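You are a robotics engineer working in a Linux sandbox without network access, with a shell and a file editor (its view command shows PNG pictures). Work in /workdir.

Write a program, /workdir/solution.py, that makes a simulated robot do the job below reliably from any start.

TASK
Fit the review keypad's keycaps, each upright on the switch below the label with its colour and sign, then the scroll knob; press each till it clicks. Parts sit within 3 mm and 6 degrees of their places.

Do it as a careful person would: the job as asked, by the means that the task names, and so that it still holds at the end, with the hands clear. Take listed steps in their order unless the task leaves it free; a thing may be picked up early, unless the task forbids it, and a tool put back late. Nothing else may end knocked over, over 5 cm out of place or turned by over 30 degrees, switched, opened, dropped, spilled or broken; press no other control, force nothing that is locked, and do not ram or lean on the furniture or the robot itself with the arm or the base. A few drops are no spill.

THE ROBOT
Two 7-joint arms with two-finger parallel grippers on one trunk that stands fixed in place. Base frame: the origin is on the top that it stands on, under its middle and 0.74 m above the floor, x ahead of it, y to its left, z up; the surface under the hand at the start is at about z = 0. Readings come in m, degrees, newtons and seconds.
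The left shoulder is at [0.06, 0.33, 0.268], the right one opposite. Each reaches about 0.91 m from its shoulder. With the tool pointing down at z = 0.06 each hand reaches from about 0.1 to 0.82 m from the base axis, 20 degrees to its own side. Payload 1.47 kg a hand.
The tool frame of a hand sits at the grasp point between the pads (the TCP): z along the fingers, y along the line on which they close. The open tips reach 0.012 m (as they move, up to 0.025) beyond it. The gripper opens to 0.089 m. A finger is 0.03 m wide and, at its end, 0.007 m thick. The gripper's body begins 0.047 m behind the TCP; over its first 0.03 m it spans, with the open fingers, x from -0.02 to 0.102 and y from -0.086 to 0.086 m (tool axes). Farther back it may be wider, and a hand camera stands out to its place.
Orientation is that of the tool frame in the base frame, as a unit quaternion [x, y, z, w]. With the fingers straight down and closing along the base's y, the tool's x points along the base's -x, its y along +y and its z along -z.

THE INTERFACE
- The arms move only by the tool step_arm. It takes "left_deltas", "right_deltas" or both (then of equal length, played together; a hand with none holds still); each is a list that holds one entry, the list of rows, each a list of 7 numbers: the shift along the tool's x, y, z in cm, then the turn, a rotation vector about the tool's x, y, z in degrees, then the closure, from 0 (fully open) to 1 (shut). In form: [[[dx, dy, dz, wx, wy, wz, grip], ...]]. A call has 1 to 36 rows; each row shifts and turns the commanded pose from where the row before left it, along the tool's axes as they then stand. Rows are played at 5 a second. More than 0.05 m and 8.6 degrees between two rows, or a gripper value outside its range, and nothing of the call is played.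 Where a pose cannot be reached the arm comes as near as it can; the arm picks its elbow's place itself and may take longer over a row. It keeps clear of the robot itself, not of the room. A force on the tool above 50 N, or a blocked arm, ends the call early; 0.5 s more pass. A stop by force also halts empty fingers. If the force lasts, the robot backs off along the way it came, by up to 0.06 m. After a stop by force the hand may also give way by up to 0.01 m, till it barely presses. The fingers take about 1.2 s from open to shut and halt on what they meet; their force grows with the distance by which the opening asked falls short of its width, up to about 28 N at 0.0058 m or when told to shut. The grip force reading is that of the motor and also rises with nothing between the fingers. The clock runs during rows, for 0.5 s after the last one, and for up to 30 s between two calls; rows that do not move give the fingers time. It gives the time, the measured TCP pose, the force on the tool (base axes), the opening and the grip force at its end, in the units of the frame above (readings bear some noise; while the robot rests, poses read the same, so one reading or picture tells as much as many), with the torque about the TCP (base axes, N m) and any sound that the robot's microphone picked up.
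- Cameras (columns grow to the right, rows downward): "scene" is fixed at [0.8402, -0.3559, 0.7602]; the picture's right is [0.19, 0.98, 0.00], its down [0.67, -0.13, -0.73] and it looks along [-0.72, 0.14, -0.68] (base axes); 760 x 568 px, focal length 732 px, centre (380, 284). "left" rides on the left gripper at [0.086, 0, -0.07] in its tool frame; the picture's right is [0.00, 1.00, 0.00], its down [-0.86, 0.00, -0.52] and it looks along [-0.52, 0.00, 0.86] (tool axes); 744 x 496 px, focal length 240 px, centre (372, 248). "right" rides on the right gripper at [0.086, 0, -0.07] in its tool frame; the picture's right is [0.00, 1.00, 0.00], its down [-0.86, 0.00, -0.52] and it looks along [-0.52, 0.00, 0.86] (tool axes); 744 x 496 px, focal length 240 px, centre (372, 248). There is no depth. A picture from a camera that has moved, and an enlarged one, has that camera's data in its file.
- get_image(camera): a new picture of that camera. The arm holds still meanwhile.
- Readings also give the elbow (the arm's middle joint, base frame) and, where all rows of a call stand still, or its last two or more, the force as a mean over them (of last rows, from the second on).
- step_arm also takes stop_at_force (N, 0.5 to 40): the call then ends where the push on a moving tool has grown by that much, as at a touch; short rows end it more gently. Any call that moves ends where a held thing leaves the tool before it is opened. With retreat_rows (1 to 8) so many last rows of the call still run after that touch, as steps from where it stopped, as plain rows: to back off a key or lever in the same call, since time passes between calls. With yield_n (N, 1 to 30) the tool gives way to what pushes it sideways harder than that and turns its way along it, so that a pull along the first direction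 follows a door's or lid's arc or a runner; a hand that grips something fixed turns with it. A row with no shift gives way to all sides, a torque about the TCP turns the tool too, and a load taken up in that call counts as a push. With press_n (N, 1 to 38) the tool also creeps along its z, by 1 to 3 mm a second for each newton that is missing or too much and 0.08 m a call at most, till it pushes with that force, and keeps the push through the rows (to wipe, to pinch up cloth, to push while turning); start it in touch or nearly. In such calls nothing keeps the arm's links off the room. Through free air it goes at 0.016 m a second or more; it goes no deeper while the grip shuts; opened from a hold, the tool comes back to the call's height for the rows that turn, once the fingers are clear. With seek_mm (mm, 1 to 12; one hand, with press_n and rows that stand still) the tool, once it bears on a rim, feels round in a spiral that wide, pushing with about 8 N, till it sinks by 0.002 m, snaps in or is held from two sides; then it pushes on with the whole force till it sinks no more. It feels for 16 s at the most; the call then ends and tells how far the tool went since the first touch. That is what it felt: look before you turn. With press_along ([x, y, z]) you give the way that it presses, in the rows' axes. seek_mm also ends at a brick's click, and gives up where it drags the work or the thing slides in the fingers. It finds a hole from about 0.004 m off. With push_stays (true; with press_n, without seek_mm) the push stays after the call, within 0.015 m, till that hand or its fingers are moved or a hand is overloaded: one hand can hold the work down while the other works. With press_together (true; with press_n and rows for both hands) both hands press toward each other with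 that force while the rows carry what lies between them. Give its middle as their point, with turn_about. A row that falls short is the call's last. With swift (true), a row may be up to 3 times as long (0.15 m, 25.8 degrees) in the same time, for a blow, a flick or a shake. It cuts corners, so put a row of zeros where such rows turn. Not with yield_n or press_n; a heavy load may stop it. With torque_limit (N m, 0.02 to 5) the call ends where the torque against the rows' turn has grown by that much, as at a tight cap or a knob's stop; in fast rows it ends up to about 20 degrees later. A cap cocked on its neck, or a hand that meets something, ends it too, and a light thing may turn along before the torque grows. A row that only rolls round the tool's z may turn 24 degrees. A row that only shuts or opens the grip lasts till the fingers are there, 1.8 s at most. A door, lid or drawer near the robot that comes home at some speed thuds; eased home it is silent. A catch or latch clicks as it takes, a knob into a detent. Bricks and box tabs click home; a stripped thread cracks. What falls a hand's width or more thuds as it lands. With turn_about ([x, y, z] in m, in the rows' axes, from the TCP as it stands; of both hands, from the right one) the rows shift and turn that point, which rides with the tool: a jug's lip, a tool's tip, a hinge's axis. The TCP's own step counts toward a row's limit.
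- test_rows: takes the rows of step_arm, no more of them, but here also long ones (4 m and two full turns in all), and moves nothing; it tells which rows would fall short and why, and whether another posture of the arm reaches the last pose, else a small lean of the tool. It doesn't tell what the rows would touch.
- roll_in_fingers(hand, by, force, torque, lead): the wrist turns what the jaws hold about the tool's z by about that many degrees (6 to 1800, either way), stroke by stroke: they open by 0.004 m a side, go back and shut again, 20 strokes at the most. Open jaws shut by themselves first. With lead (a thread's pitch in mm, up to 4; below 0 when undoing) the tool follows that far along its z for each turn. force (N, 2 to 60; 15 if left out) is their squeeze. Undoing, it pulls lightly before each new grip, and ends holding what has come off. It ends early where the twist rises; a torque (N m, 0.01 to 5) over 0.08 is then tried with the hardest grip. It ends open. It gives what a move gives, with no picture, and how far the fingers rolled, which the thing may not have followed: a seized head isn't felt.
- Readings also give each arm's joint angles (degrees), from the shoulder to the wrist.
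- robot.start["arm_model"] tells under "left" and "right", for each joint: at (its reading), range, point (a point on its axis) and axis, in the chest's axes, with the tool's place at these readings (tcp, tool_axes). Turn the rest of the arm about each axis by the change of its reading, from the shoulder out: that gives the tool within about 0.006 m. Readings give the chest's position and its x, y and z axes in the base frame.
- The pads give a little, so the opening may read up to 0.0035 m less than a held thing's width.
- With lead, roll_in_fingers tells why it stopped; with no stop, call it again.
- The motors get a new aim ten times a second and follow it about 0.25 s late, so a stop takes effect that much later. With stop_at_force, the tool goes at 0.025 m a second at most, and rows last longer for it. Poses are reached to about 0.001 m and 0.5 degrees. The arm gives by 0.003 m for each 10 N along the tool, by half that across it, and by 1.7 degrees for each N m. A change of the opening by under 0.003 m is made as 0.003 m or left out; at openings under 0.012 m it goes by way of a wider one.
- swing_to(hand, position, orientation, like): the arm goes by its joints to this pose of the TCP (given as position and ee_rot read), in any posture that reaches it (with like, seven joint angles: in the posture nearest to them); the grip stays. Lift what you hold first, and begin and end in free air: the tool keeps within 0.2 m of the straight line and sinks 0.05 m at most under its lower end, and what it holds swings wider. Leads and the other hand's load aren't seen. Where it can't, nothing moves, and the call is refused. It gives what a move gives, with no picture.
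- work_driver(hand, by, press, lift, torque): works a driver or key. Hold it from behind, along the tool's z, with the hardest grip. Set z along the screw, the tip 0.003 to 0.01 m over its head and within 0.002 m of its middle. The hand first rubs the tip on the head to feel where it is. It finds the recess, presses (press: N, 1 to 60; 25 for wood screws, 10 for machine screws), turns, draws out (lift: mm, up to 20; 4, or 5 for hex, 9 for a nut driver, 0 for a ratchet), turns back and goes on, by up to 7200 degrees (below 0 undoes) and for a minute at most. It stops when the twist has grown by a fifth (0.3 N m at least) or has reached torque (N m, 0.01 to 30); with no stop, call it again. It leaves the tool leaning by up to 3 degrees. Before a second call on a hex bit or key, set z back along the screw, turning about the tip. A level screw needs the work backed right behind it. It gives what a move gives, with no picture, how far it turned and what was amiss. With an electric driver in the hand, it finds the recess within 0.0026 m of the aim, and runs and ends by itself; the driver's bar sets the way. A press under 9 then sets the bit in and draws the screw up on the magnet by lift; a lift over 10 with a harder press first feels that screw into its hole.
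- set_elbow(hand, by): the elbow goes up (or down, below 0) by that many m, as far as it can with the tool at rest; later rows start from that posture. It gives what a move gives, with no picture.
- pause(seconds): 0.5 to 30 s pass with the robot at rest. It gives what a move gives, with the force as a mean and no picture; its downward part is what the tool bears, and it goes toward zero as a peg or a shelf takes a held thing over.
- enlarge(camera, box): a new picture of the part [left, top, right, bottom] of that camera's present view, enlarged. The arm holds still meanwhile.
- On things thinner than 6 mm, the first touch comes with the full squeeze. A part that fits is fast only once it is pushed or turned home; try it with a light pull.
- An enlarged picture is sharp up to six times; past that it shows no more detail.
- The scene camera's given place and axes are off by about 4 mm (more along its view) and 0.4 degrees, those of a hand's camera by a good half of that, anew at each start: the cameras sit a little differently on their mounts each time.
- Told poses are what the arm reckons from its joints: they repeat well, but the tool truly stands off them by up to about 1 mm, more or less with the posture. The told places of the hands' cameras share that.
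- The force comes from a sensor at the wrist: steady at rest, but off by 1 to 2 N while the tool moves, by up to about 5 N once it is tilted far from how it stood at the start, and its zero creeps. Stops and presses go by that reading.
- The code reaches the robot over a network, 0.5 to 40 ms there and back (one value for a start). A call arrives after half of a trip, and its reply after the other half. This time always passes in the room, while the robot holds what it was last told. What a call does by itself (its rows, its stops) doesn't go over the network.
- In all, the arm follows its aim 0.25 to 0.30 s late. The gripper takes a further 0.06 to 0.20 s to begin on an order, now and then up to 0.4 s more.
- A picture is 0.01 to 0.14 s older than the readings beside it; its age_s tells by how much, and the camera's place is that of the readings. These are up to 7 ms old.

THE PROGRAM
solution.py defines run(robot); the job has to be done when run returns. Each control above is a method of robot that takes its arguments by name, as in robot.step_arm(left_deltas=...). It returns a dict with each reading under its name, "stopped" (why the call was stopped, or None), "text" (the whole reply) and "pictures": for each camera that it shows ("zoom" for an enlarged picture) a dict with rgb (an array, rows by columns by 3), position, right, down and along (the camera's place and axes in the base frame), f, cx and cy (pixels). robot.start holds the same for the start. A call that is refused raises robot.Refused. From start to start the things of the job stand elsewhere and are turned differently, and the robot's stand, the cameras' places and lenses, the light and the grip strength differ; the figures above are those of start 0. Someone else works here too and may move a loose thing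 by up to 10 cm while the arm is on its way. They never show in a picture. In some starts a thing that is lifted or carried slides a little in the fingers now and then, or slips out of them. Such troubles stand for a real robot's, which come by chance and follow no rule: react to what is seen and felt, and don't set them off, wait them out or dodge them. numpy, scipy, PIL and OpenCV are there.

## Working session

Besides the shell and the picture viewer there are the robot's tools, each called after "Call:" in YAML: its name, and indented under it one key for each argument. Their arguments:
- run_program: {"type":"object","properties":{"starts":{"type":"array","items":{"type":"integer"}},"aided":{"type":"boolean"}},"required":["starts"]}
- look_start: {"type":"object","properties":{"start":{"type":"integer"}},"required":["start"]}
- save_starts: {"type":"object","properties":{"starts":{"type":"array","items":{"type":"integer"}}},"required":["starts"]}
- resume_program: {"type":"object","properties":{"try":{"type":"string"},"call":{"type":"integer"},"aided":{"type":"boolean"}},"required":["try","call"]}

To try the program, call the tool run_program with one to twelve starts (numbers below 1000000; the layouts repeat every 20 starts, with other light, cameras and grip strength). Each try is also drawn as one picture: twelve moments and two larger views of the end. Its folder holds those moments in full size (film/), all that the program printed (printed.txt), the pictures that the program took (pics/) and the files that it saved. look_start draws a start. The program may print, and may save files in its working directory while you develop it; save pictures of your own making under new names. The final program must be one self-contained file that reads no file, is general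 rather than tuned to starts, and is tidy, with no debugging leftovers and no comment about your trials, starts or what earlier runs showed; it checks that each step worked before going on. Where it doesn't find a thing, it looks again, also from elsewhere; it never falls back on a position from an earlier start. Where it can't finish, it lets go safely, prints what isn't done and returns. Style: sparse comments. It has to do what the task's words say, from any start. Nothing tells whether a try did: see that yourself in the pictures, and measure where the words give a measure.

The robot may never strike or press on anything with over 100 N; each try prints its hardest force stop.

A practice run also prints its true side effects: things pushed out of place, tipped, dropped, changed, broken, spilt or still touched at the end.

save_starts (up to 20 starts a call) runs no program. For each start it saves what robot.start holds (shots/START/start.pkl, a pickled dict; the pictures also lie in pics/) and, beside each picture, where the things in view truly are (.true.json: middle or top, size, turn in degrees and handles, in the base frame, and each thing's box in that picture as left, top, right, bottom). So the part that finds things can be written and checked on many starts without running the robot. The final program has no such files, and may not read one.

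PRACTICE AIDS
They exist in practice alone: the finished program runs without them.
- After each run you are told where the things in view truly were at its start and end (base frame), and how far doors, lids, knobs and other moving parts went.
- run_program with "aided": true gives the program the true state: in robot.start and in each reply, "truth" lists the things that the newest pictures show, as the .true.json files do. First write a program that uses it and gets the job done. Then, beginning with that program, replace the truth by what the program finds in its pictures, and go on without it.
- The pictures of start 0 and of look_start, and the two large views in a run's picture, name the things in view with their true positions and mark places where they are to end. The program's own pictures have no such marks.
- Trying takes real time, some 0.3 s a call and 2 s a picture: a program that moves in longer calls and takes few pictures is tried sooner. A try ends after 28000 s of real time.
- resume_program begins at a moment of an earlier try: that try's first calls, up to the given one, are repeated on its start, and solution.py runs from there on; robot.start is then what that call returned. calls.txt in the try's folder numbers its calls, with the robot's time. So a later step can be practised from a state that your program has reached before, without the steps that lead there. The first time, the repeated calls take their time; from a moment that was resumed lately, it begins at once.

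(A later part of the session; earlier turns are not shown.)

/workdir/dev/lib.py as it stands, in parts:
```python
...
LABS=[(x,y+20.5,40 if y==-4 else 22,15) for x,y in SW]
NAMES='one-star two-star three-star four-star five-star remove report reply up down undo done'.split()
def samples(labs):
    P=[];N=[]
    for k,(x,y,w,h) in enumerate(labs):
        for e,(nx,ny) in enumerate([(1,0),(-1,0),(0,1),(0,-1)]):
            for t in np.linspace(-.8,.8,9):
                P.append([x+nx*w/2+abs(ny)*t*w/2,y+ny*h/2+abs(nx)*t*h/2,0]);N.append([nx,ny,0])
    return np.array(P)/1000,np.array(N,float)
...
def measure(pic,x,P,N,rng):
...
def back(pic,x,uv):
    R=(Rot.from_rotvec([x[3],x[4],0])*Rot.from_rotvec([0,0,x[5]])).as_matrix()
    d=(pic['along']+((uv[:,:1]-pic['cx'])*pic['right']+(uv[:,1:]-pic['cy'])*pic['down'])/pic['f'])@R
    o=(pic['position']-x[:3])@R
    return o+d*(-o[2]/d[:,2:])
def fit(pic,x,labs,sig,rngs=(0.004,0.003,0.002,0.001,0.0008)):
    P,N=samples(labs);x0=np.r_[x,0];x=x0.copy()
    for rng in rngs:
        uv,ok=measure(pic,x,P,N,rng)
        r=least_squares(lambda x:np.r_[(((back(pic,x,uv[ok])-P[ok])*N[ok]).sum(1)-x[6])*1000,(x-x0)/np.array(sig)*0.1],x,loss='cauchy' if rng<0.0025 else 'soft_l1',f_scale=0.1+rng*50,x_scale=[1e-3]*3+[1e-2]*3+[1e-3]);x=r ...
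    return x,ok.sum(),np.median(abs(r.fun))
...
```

```bash
cd /workdir/dev; cat > ba2.py <<'E'
from lib import *
log=pickle.load(open('/workdir/runs/006_start7/log.pkl','rb'))[:7]
pics=[l['zoom'] for l in log]+[l['full'] for l in log[1:]]
l=pickle.load(open('../runs/008_start7/log.pkl','rb'));pics+=[l['place']]
P,N=samples(LABS);obs=[];X=[]
for pic in pics:
    x,n,e=fit(pic,np.array([0.3462,-0.039,0.0203,0,0,np.radians(-5.8)]) if pic is not pics[-1] else np.array([0.3485,-0.040,0.0203,0,0,np.radians(-5.8)]),LABS,[.01,.01,.01,.05,.05,.1,1e-3],(0.003,0.002,0.0015,0.0015))
    uv,ok=measure(pic,x,P,N,0.0012 if pic['f']>300 else 0.002)
    r=((back(pic,x,uv)-P)*N).sum(1)-x[6];ok&=abs(r)<0.0003
    obs.append((uv[ok],P[ok],N[ok]));X.append(x)
    print(round(pic['f']),ok.sum(),x[:3]*1000,np.degrees(x[3:6]),x[6]*1000,r[ok].std()*1000)
def res(y,split=False):
    out=[]
    for i,(pic,(uv,P,N)) in enumerate(zip(pics,obs)):
        x=y[4+7*i:11+7*i];n=(uv-[pic['cx'],pic['cy']])/pic['f']
        n=(n-y[1:3])/(1+y[0]);n=n*(1+y[3]*(n**2).sum(1,keepdims=True))
        out.append((((back(pic,x,n*pic['f']+[pic['cx'],pic['cy']])-P)*N).sum(1)-x[6])*1000)
    return out if split else np.concatenate(out)
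y0=np.r_[0,0,0,0,np.concatenate(X)]
r=least_squares(res,y0,x_scale='jac',loss='soft_l1',f_scale=0.05)
print('df,dcx,dcy,k1',r.x[:4],res(y0).std(),r.fun.std(),np.sqrt(np.diag(np.linalg.inv(r.jac.T@r.jac)))[:4]*r.fun.std())
for i,o in enumerate(res(r.x,True)):
    x=r.x[4+7*i:11+7*i];print(x[:3]*1000,np.degrees(x[3:6]),x[6]*1000,o.std())
E
python3 ba2.py
```

```text
683 432 [345.9791 -39.6387  20.1848] [ 0.1152  0.2907 -5.8274] 0.14677481645926474 0.044775735281363395
746 211 [346.102  -39.1184  20.2848] [ 0.1079  0.2544 -5.7908] 0.11435206858984823 0.024166898782126377
743 162 [346.2508 -39.0824  20.3633] [ 0.1769  0.1585 -5.8191] 0.10880112896005042 0.021849844532278177
743 101 [346.0339 -39.1657  20.4022] [-0.0758  0.301  -5.8125] 0.0636442524481166 0.01969257286445717
746 124 [346.4229 -39.1703  19.8558] [-0.0366  0.3892 -5.779 ] 0.08179097851401675 0.026064262544992802
1049 177 [346.1194 -39.0195  20.7791] [-0.0806  0.3756 -5.7735] 0.08273924394421489 0.03408013975865177
983 294 [346.0108 -39.3534  19.9244] [-0.1281  0.3441 -5.7881] 0.10491512791107012 0.03325695295507682
240 288 [346.0622 -39.1303  20.2886] [ 0.0618  0.3067 -5.7684] 0.2592540919312511 0.07367623298058198
240 285 [346.4518 -39.3008  20.3471] [ 0.1138  0.2306 -5.8518] 0.22408958040903626 0.06941235188000408
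240 405 [345.968  -39.1547  20.1048] [-0.1122  0.4999 -5.7649] 0.29798610112163454 0.11927313184884523
240 388 [346.4426 -39.1978  20.0036] [-0.4314  0.2314 -5.798 ] 0.32467569416332875 0.1230802531228129
240 315 [346.0432 -38.8708  20.4886] [ 0.0278  0.3945 -5.7757] 0.3753926365647407 0.1266875373723816
240 369 [345.9884 -39.2213  19.9003] [-0.181   0.4411 -5.7292] 0.38896506161995864 0.13261175857704358
716 116 [348.4946 -40.1863  20.294 ] [-0.34    0.1955 -5.8155] 0.069375369924357 0.034775517575859144
df,dcx,dcy,k1 [ 0.3215 -0.004   0.2395  0.0007] 0.08808283400508332 0.08598128773646693 [0.0693 0.0011 0.0646 0.0006]
[345.2932 -48.2758 -65.3596] [-11.6309   0.4246  -5.7891] 0.14708722697772206 0.04511997807061534
[345.7297 -43.6586 -24.9214] [-11.6519   0.4144  -5.7496] 0.11313272657173522 0.026257671518256802
[345.8046 -43.6601 -24.8165] [-11.4689   0.2266  -5.7763] 0.10757587049218817 0.02045377995277681
[345.5732 -44.8092 -36.7811] [-11.7785   0.3704  -5.783 ] 0.062148470963972385 0.015709954663203855
[345.953  -44.9465 -37.7008] [-11.7415   0.5631  -5.7354] 0.083174970776999 0.02554871510109133
[345.5096 -46.0986 -50.8293] [-11.8431   0.4705  -5.7465] 0.0848840162230486 0.0369938736264918
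[345.5068 -46.0894 -47.5987] [-11.9189   0.5334  -5.7391] 0.10631897727766353 0.033801920511016444
[345.6757 -43.6521 -24.7573] [-11.8676   0.4665  -5.7362] 0.2590222134140068 0.07097905252802343
[345.9888 -43.8727 -24.6591] [-11.6596   0.328   -5.8082] 0.2228557102202912 0.06869195432151197
[345.5275 -44.7773 -37.0796] [-11.9618   0.5961  -5.747 ] 0.3014626130788854 0.1165081930122252
[345.9854 -44.9235 -37.377 ] [-12.3662   0.4522  -5.7107] 0.3353158901715496 0.11961247036808759
[345.4535 -46.0171 -51.146 ] [-11.7811   0.5567  -5.7337] 0.40004834782272364 0.12575962268128674
[345.5118 -45.9656 -47.6463] [-12.005    0.6306  -5.6948] 0.4175493009452745 0.13107459353039147
[355.0147 -41.6157 -45.8213] [ -1.6682 -11.4758  -5.7431] 0.06912640417677736 0.03563514049034921
```

```bash
cd /workdir; mkdir -p src; cat > src/10_base.py <<'E'
"""Fits the keycaps and then the scroll knob onto the review keypad, with the right arm.

Poses are 4x4 matrices in the base frame. A part's frame lies in the middle of its top,
the keypad's in the middle of its plate; x is the signs' right, y their up.
"""
from dataclasses import dataclass

import cv2
import numpy as np
from scipy.optimize import least_squares
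from scipy.spatial.transform import Rotation

MM = 0.001

# The keypad, its keycaps and its knob.
PAD_SIZE = np.array([190, 136, 20]) * MM
SWITCHES = ([(-72 + 28 * i, 38, 22) for i in range(5)]          # x, y, keycap width (mm)
            + [(-63 + 47 * i, -4, 40) for i in range(3)]
            + [(-72 + 28 * i, -46, 22) for i in (0, 1, 3, 4)])
SHAFT = (75, 34)
LABEL_RISE, LABEL_HEIGHT = 20.5 * MM, 15 * MM
CAP_DEPTH, CAP_HEIGHT, CAP_BEVEL = 22 * MM, 16 * MM, 1.8 * MM
KNOB_WIDTH, KNOB_HEIGHT = 24 * MM, 18 * MM
STEM_TOP, SHAFT_TOP, SEAT = 9 * MM, 14 * MM, 4 * MM             # above the plate

# The hand.
FULL_OPENING, FINGER_WIDTH, FINGER_THICKNESS, TIP = 89 * MM, 30 * MM, 7 * MM, 24 * MM
HAND_CORNERS = np.array([[x, y, TIP + 10 * MM] for x in (-0.02, 0.02) for y in (-0.027, 0.027)]
                        + [[x, y, -0.047] for x in (-0.02, 0.102) for y in (-0.07, 0.07)])
UP = np.array([0.0, 0.0, 1.0])


class Trouble(Exception):
    """A step did not work out."""


# ---------------------------------------------------------------- poses

def frame(axes, origin):
    pose = np.eye(4)
    pose[:3, :3], pose[:3, 3] = axes, origin
    return pose


def shift(x=0.0, y=0.0, z=0.0):
    return frame(np.eye(3), (x, y, z))


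def turn(axis, degrees):
    return frame(Rotation.from_euler(axis, degrees, degrees=True).as_matrix(), 0)


def twist(six):
    """The pose for a shift and a rotation vector."""
    return frame(Rotation.from_rotvec(six[3:6]).as_matrix(), six[:3])


def difference(start, end):
    """Shift and rotation vector from start to end, in start's axes."""
    step = inverse(start) @ end
    return np.r_[step[:3, 3], Rotation.from_matrix(step[:3, :3]).as_rotvec()]


def inverse(pose):
    return frame(pose[:3, :3].T, -pose[:3, :3].T @ pose[:3, 3])


def carry(pose, points):
    return np.asarray(points) @ pose[:3, :3].T + pose[:3, 3]


def yaw_of(pose):
    return np.degrees(np.arctan2(pose[1, 0], pose[0, 0]))


def tilt_of(pose):
    return np.degrees(np.arccos(np.clip(pose[2, 2], -1, 1)))


def levelled(pose):
    return shift(*pose[:3, 3]) @ turn("z", yaw_of(pose))


def at_height(pose, z):
    return shift(z=z - pose[2, 3]) @ pose


def pointing_down(x, y, z, yaw):
    return shift(x, y, z) @ turn("z", yaw) @ turn("x", 180)


def apart(a, b):
    return np.linalg.norm(a[:2, 3] - b[:2, 3])


def wrap(degrees):
    return (degrees + 180) % 360 - 180


E
cat > src/20_chain.py <<'E'
# ---------------------------------------------------------------- the arm

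class Chain:
    """Kinematics of the right arm; postures are rows of seven angles in degrees."""

    def __init__(self, start):
        model = start["arm_model"]["right"]
        chest = frame(np.transpose(start["chest axes"]), start["chest position"])
        self.at, self.limits = np.array(model["at"]), np.array(model["range"])
        self.points = carry(chest, model["point"])
        self.axes = np.array(model["axis"]) @ chest[:3, :3].T
        self.axes /= np.linalg.norm(self.axes, axis=1, keepdims=True)
        self.tool = chest @ frame(Rotation.from_matrix(np.transpose(model["tool_axes"])).as_matrix(), model["tcp"])
        self.shoulder = self.points[1]
        self.seeds = np.random.default_rng(0).uniform([-110, -60, -110, 100, -170, -70, -170],
                                                      [110, 60, 110, 170, 170, 70, 170], (240, 7))

    def forward(self, postures):
        """Tool poses, joint points and joint axes."""
        link = np.tile(np.eye(4), (len(postures), 1, 1))
        points, axes = [], []
        for point, axis, angles in zip(self.points, self.axes, (postures - self.at).T):
            points.append(link[:, :3, :3] @ point + link[:, :3, 3])
            axes.append(link[:, :3, :3] @ axis)
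            joint = np.tile(np.eye(4), (len(postures), 1, 1))
            joint[:, :3, :3] = Rotation.from_rotvec(np.outer(angles, axis), degrees=True).as_matrix()
            joint[:, :3, 3] = point - joint[:, :3, :3] @ point
            link = link @ joint
        return link @ self.tool, np.stack(points, 1), np.stack(axes, 1)

    def solve(self, target, seeds=None):
        """The postures for a tool pose that the seeds lead to."""
        postures = np.array(self.seeds if seeds is None else seeds, float)
        for _ in range(25):
            tools, points, axes = self.forward(postures)
            spin = Rotation.from_matrix(target[:3, :3] @ tools[:, :3, :3].transpose(0, 2, 1)).as_rotvec()
            error = np.c_[target[:3, 3] - tools[:, :3, 3], 0.3 * spin]
            jacobian = np.concatenate([np.cross(axes, tools[:, None, :3, 3] - points), 0.3 * axes], 2)
            normal = jacobian.transpose(0, 2, 1) @ jacobian + 1e-4 * np.eye(6)
            step = np.degrees(jacobian @ np.linalg.solve(normal, error[..., None]))[..., 0]
            step /= np.maximum(1, abs(step).max(1, keepdims=True) / 25)
            postures = np.clip(postures + step, self.limits[:, 0] + 2, self.limits[:, 1] - 2)
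        return postures[np.linalg.norm(error, axis=1) < MM]

    def strain(self, postures):
        """Grows near joint ends, with a low elbow and with the wrist folded to the shoulder."""
        points = self.forward(postures)[1]
        margin = np.minimum(postures - self.limits[:, 0], self.limits[:, 1] - postures)
        fold = np.linalg.norm(points[:, 4] - self.shoulder, axis=1)
        elbow_drop = self.shoulder[2] + 0.27 - points[:, 3, 2]
        return (4 * np.exp(-margin / 8).sum(1) + np.exp((0.235 - fold) / 0.015)
                + (np.maximum(elbow_drop, 0) / 0.06) ** 2 + (postures[:, [0, 2]] ** 4).sum(1) / 110 ** 4)

    @staticmethod
    def effort(starts, ends):
        """Joint travel from each start (rows) to each end (columns)."""
        return abs(starts[:, None] - ends[None]) @ (np.array([1, 2, 1, 1, 2, 1, 0.3]) / 150)

    def sag(self, start, end):
        """On the joints' straight way: the hand's lowest point, and how far the tool strays."""
        tools = self.forward(np.linspace(start, end, 25))[0]
        lowest = min(carry(tool, HAND_CORNERS)[:, 2].min() for tool in tools)
        path = tools[:, :2, 3]
        line = np.linspace(path[0], path[-1], 25)
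        return lowest, np.linalg.norm(path[:, None] - line[None], axis=2).min(1).max()


E
cat > dev/plan.py <<'E'
import pickle,json,time
exec(open('/workdir/src/10_base.py').read());exec(open('/workdir/src/20_chain.py').read())
np.set_printoptions(precision=0,suppress=True,linewidth=170)
NAMES='one-star two-star three-star four-star five-star remove report reply up down undo done'.split()
import sys
for s in map(int,sys.argv[1:]):
    d=pickle.load(open(f'/workdir/shots/{s}/start.pkl','rb'));c=Chain(d)
    T={t['name'].split()[0]:t for t in json.load(open(f'/workdir/shots/{s}/pics/000_scene.true.json'))['things'] if 'tray' not in t['name']}
    pad=shift(*T['review']['centre'][:2],0.02)@turn('z',T['review']['yaw'])
    q=np.array([d['right_joint angles']]);print('start',s)
    for n in sorted(NAMES,key=lambda n:-np.hypot(T[n]['centre'][0]-.06,T[n]['centre'][1]+.33)):
        t=T[n];x,y,w=SWITCHES[NAMES.index(n)];best=None;t0=time.time()
        for tn in (0,180):
            G=turn('z',tn)@shift(z=0.014)@turn('x',180)
            A=shift(*t['centre'][:2],0.02)@turn('z',t['yaw'])@G;B=pad@shift(x*MM,y*MM,0.02)@G
            qa,qb=c.solve(A),c.solve(B)
            if not len(qa) or not len(qb): continue
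            C=(c.strain(qa)+0.5*c.effort(q,qa)[0])[:,None]+c.strain(qb)[None]+c.effort(qa,qb)
            i,j=np.unravel_index(C.argmin(),C.shape)
            if best is None or C.min()<best[0]: best=(C.min(),qa[i],qb[j],A,B,len(qa),len(qb))
        cost,qa,qb,A,B,na,nb=best
        ha=c.solve(at_height(A,0.09),[qa])[0];hb=c.solve(at_height(B,0.09),[qb])[0]
        print('%-10s %5.1f'%(n,cost),qa,qb,'to %.3f %.3f'%c.sag(q[0],ha),'carry %.3f %.3f'%c.sag(ha,hb),na,nb,'%.1fs'%(time.time()-t0))
        q=hb[None]
E
python3 dev/plan.py 0 4 13 15
```

```text
start 0
report       2.3 [  1.   6.  21. 148.  -5.  26. -58.] [ 43.  -4.  21. 155.   3.  29.  72.] to 0.056 0.053 carry 0.056 0.024 147 125 0.1s
reply        2.0 [ 40.   3. -26. 152.   3.  25. 103.] [  55.   -6.   17.  157.    4.   29. -100.] to 0.056 0.035 carry 0.056 0.046 136 121 0.1s
remove       1.6 [ 26.   1. -22. 155.   1.  25. -88.] [ 37.  -2.  19. 152.   1.  29.  66.] to 0.056 0.059 carry 0.056 0.038 142 131 0.1s
five-star    3.2 [ -9.  27.  45. 128. 149. -37. -24.] [ 19.  21.  64. 137. 148. -37. 118.] to 0.047 0.179 carry 0.056 0.026 124 118 0.1s
two-star     1.6 [-30.  23.  51. 135. 148. -35. -34.] [  9.  23.  58. 133. 148. -39. 102.] to 0.056 0.040 carry 0.056 0.023 130 119 0.1s
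undo         2.2 [-40.  22.  54. 137. 147. -34.  41.] [ 35.  31.  45. 117. 149. -44. 110.] to 0.056 0.032 carry 0.056 0.059 120 125 0.1s
down         2.5 [-13.  21.  54. 138. 148. -34. -21.] [ 29.  33.  44. 114. 148. -46. 102.] to 0.056 0.024 carry 0.056 0.018 120 131 0.1s
four-star    1.8 [-25.  19.  59. 142. 149. -32. -33.] [ 16.  21.  61. 136. 149. -37. 111.] to 0.056 0.027 carry 0.056 0.020 128 118 0.1s
one-star     1.7 [-18.  17.  67. 147. 148. -30. -19.] [  7.  25.  56. 130. 147. -40.  97.] to 0.056 0.011 carry 0.056 0.005 121 118 0.1s
three-star   2.1 [-55.  17.  70. 148. 147. -30.  45.] [ 11.  23.  61. 135. 147. -38. -72.] to 0.056 0.031 carry 0.056 0.037 133 123 0.1s
done         3.2 [-37.  13.  76. 151. 152. -28. -33.] [ 37.  32.  49. 118. 146. -45. 118.] to 0.056 0.016 carry 0.056 0.040 125 130 0.1s
up           4.6 [-61.  15.  91. 156. 147. -28. -28.] [ 27.  34.  41. 111. 149. -46.  97.] to 0.056 0.046 carry 0.056 0.029 73 126 0.1s
start 4
report       3.2 [-58. -27.  91. 155.  51.  36.  82.] [ -8. -29.  77. 158.  48.  40. -55.] to 0.056 0.047 carry 0.056 0.016 129 139 0.1s
reply        2.9 [-60. -24.  83. 159.  47.  33.  71.] [-22. -23.  91. 150.  41.  38. -48.] to 0.056 0.026 carry 0.055 0.032 132 139 0.1s
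remove       3.1 [-37.  21.  49. 135. 150. -34. 122.] [ -2.  20.  71. 142. 147. -36.  14.] to 0.053 0.212 carry 0.055 0.032 135 117 0.1s
five-star    2.2 [-18.  22.  58. 139. 146. -34. -17.] [  26.   34.   59.  123.  139.  -46. -150.] to 0.056 0.008 carry 0.056 0.024 119 139 0.1s
two-star     2.3 [-44.  18.  67. 146. 147. -31. 149.] [ 11.  19.  67. 140. 149. -36.  21.] to 0.056 0.049 carry 0.056 0.031 141 104 0.1s
undo         2.8 [ -60.   21.   74.  148.  141.  -32. -132.] [ 15.  31.  54. 123. 144. -44.  11.] to 0.055 0.041 carry 0.056 0.043 147 120 0.1sTraceback (most recent call last):
  File "/workdir/dev/plan.py", line 22, in <module>
    ha=c.solve(at_height(A,0.09),[qa])[0];hb=c.solve(at_height(B,0.09),[qb])[0]
       ~~~~~~~~~~~~~~~~~~~~~~~~~~~~~~~^^^
IndexError: index 0 is out of bounds for axis 0 with size 0
```

```bash
cd /workdir; ls -la . src dev runs; cat src/10_base.py; cat src/20_chain.py
```

```text
.:
total 40
drwxr-xr-x  8 agent agent 4096 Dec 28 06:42 .
drwxr-xr-x 22 root  root  4096 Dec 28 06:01 ..
drwxr-xr-x  2 agent agent 4096 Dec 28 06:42 dev
drwxr-xr-x  2 agent agent 4096 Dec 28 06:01 pics
drwxr-xr-x 12 agent agent 4096 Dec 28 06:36 runs
drwxr-xr-x 22 agent agent 4096 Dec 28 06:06 shots
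-rw-r--r--  1 agent agent 6052 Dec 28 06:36 solution.py
drwxr-xr-x  2 agent agent 4096 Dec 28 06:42 src
drwxr-xr-x  3 agent agent 4096 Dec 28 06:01 start0

dev:
total 11216
drwxr-xr-x 2 agent agent    4096 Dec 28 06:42 .
drwxr-xr-x 8 agent agent    4096 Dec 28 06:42 ..
-rw-r--r-- 1 agent agent     668 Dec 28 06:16 X.pkl
-rw-r--r-- 1 agent agent     589 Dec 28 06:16 a.py
-rw-r--r-- 1 agent agent    2514 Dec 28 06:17 b.py
-rw-r--r-- 1 agent agent    2260 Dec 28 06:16 ba.py
-rw-r--r-- 1 agent agent    1450 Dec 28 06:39 ba2.py
-rw-r--r-- 1 agent agent    1786 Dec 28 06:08 base.py
-rw-r--r-- 1 agent agent     978 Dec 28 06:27 c.py
-rw-r--r-- 1 agent agent 1185593 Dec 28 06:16 c0.png
-rw-r--r-- 1 agent agent    2005 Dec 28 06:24 ik.py
-rw-r--r-- 1 agent agent  985066 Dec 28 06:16 k0.png
-rw-r--r-- 1 agent agent  835083 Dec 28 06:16 k1.png
-rw-r--r-- 1 agent agent    1355 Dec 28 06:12 kin.py
-rw-r--r-- 1 agent agent    4436 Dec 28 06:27 lib.py
-rw-r--r-- 1 agent agent    2650 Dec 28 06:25 lib1.py
-rw-r--r-- 1 agent agent     613 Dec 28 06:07 m.py
-rw-r--r-- 1 agent agent 2899908 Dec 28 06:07 m0.png
-rw-r--r-- 1 agent agent 3043005 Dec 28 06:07 m1.png
-rw-r--r-- 1 agent agent 2459662 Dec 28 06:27 o.png
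-rw-r--r-- 1 agent agent    1622 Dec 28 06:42 plan.py
-rw-r--r-- 1 agent agent     640 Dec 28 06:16 vis.py

runs:
total 48
drwxr-xr-x 12 agent agent 4096 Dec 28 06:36 .
drwxr-xr-x  8 agent agent 4096 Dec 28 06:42 ..
drwxr-xr-x  3 agent agent 4096 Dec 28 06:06 002_start1
drwxr-xr-x  4 agent agent 4096 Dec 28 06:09 003_start7
drwxr-xr-x  4 agent agent 4096 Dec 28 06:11 004_start7
drwxr-xr-x  4 agent agent 4096 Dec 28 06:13 005_start7
drwxr-xr-x  4 agent agent 4096 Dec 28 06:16 006_start7
drwxr-xr-x  4 agent agent 4096 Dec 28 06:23 007_start13
drwxr-xr-x  4 agent agent 4096 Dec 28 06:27 008_start7
drwxr-xr-x  4 agent agent 4096 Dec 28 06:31 009_start7
drwxr-xr-x  4 agent agent 4096 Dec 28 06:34 010_start7
drwxr-xr-x  4 agent agent 4096 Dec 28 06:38 011_start7

src:
total 16
drwxr-xr-x 2 agent agent 4096 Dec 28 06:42 .
drwxr-xr-x 8 agent agent 4096 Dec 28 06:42 ..
-rw-r--r-- 1 agent agent 2765 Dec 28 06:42 10_base.py
-rw-r--r-- 1 agent agent 3831 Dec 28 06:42 20_chain.py
"""Fits the keycaps and then the scroll knob onto the review keypad, with the right arm.

Poses are 4x4 matrices in the base frame. A part's frame lies in the middle of its top,
the keypad's in the middle of its plate; x is the signs' right, y their up.
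"""
from dataclasses import dataclass

import cv2
import numpy as np
from scipy.optimize import least_squares
from scipy.spatial.transform import Rotation

MM = 0.001

# The keypad, its keycaps and its knob.
PAD_SIZE = np.array([190, 136, 20]) * MM
SWITCHES = ([(-72 + 28 * i, 38, 22) for i in range(5)]          # x, y, keycap width (mm)
            + [(-63 + 47 * i, -4, 40) for i in range(3)]
            + [(-72 + 28 * i, -46, 22) for i in (0, 1, 3, 4)])
SHAFT = (75, 34)
LABEL_RISE, LABEL_HEIGHT = 20.5 * MM, 15 * MM
CAP_DEPTH, CAP_HEIGHT, CAP_BEVEL = 22 * MM, 16 * MM, 1.8 * MM
KNOB_WIDTH, KNOB_HEIGHT = 24 * MM, 18 * MM
STEM_TOP, SHAFT_TOP, SEAT = 9 * MM, 14 * MM, 4 * MM             # above the plate

# The hand.
FULL_OPENING, FINGER_WIDTH, FINGER_THICKNESS, TIP = 89 * MM, 30 * MM, 7 * MM, 24 * MM
HAND_CORNERS = np.array([[x, y, TIP + 10 * MM] for x in (-0.02, 0.02) for y in (-0.027, 0.027)]
                        + [[x, y, -0.047] for x in (-0.02, 0.102) for y in (-0.07, 0.07)])
UP = np.array([0.0, 0.0, 1.0])


class Trouble(Exception):
    """A step did not work out."""


# ---------------------------------------------------------------- poses

def frame(axes, origin):
    pose = np.eye(4)
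    pose[:3, :3], pose[:3, 3] = axes, origin
    return pose


def shift(x=0.0, y=0.0, z=0.0):
    return frame(np.eye(3), (x, y, z))


def turn(axis, degrees):
    return frame(Rotation.from_euler(axis, degrees, degrees=True).as_matrix(), 0)


def twist(six):
    """The pose for a shift and a rotation vector."""
    return frame(Rotation.from_rotvec(six[3:6]).as_matrix(), six[:3])


def difference(start, end):
    """Shift and rotation vector from start to end, in start's axes."""
    step = inverse(start) @ end
    return np.r_[step[:3, 3], Rotation.from_matrix(step[:3, :3]).as_rotvec()]


def inverse(pose):
    return frame(pose[:3, :3].T, -pose[:3, :3].T @ pose[:3, 3])


def carry(pose, points):
    return np.asarray(points) @ pose[:3, :3].T + pose[:3, 3]


def yaw_of(pose):
    return np.degrees(np.arctan2(pose[1, 0], pose[0, 0]))


def tilt_of(pose):
    return np.degrees(np.arccos(np.clip(pose[2, 2], -1, 1)))


def levelled(pose):
    return shift(*pose[:3, 3]) @ turn("z", yaw_of(pose))


def at_height(pose, z):
    return shift(z=z - pose[2, 3]) @ pose


def pointing_down(x, y, z, yaw):
    return shift(x, y, z) @ turn("z", yaw) @ turn("x", 180)


def apart(a, b):
    return np.linalg.norm(a[:2, 3] - b[:2, 3])


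def wrap(degrees):
    return (degrees + 180) % 360 - 180


# ---------------------------------------------------------------- the arm

class Chain:
    """Kinematics of the right arm; postures are rows of seven angles in degrees."""

    def __init__(self, start):
        model = start["arm_model"]["right"]
        chest = frame(np.transpose(start["chest axes"]), start["chest position"])
        self.at, self.limits = np.array(model["at"]), np.array(model["range"])
        self.points = carry(chest, model["point"])
        self.axes = np.array(model["axis"]) @ chest[:3, :3].T
        self.axes /= np.linalg.norm(self.axes, axis=1, keepdims=True)
        self.tool = chest @ frame(Rotation.from_matrix(np.transpose(model["tool_axes"])).as_matrix(), model["tcp"])
        self.shoulder = self.points[1]
        self.seeds = np.random.default_rng(0).uniform([-110, -60, -110, 100, -170, -70, -170],
                                                      [110, 60, 110, 170, 170, 70, 170], (240, 7))

    def forward(self, postures):
        """Tool poses, joint points and joint axes."""
        link = np.tile(np.eye(4), (len(postures), 1, 1))
        points, axes = [], []
        for point, axis, angles in zip(self.points, self.axes, (postures - self.at).T):
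            points.append(link[:, :3, :3] @ point + link[:, :3, 3])
            axes.append(link[:, :3, :3] @ axis)
            joint = np.tile(np.eye(4), (len(postures), 1, 1))
            joint[:, :3, :3] = Rotation.from_rotvec(np.outer(angles, axis), degrees=True).as_matrix()
            joint[:, :3, 3] = point - joint[:, :3, :3] @ point
            link = link @ joint
        return link @ self.tool, np.stack(points, 1), np.stack(axes, 1)

    def solve(self, target, seeds=None):
        """The postures for a tool pose that the seeds lead to."""
        postures = np.array(self.seeds if seeds is None else seeds, float)
        for _ in range(25):
            tools, points, axes = self.forward(postures)
            spin = Rotation.from_matrix(target[:3, :3] @ tools[:, :3, :3].transpose(0, 2, 1)).as_rotvec()
            error = np.c_[target[:3, 3] - tools[:, :3, 3], 0.3 * spin]
            jacobian = np.concatenate([np.cross(axes, tools[:, None, :3, 3] - points), 0.3 * axes], 2)
            normal = jacobian.transpose(0, 2, 1) @ jacobian + 1e-4 * np.eye(6)
            step = np.degrees(jacobian @ np.linalg.solve(normal, error[..., None]))[..., 0]
            step /= np.maximum(1, abs(step).max(1, keepdims=True) / 25)
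            postures = np.clip(postures + step, self.limits[:, 0] + 2, self.limits[:, 1] - 2)
        return postures[np.linalg.norm(error, axis=1) < MM]

    def strain(self, postures):
        """Grows near joint ends, with a low elbow and with the wrist folded to the shoulder."""
        points = self.forward(postures)[1]
        margin = np.minimum(postures - self.limits[:, 0], self.limits[:, 1] - postures)
        fold = np.linalg.norm(points[:, 4] - self.shoulder, axis=1)
        elbow_drop = self.shoulder[2] + 0.27 - points[:, 3, 2]
        return (4 * np.exp(-margin / 8).sum(1) + np.exp((0.235 - fold) / 0.015)
                + (np.maximum(elbow_drop, 0) / 0.06) ** 2 + (postures[:, [0, 2]] ** 4).sum(1) / 110 ** 4)

    @staticmethod
    def effort(starts, ends):
        """Joint travel from each start (rows) to each end (columns)."""
        return abs(starts[:, None] - ends[None]) @ (np.array([1, 2, 1, 1, 2, 1, 0.3]) / 150)

    def sag(self, start, end):
        """On the joints' straight way: the hand's lowest point, and how far the tool strays."""
        tools = self.forward(np.linspace(start, end, 25))[0]
        lowest = min(carry(tool, HAND_CORNERS)[:, 2].min() for tool in tools)
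        path = tools[:, :2, 3]
        line = np.linspace(path[0], path[-1], 25)
        return lowest, np.linalg.norm(path[:, None] - line[None], axis=2).min(1).max()
```

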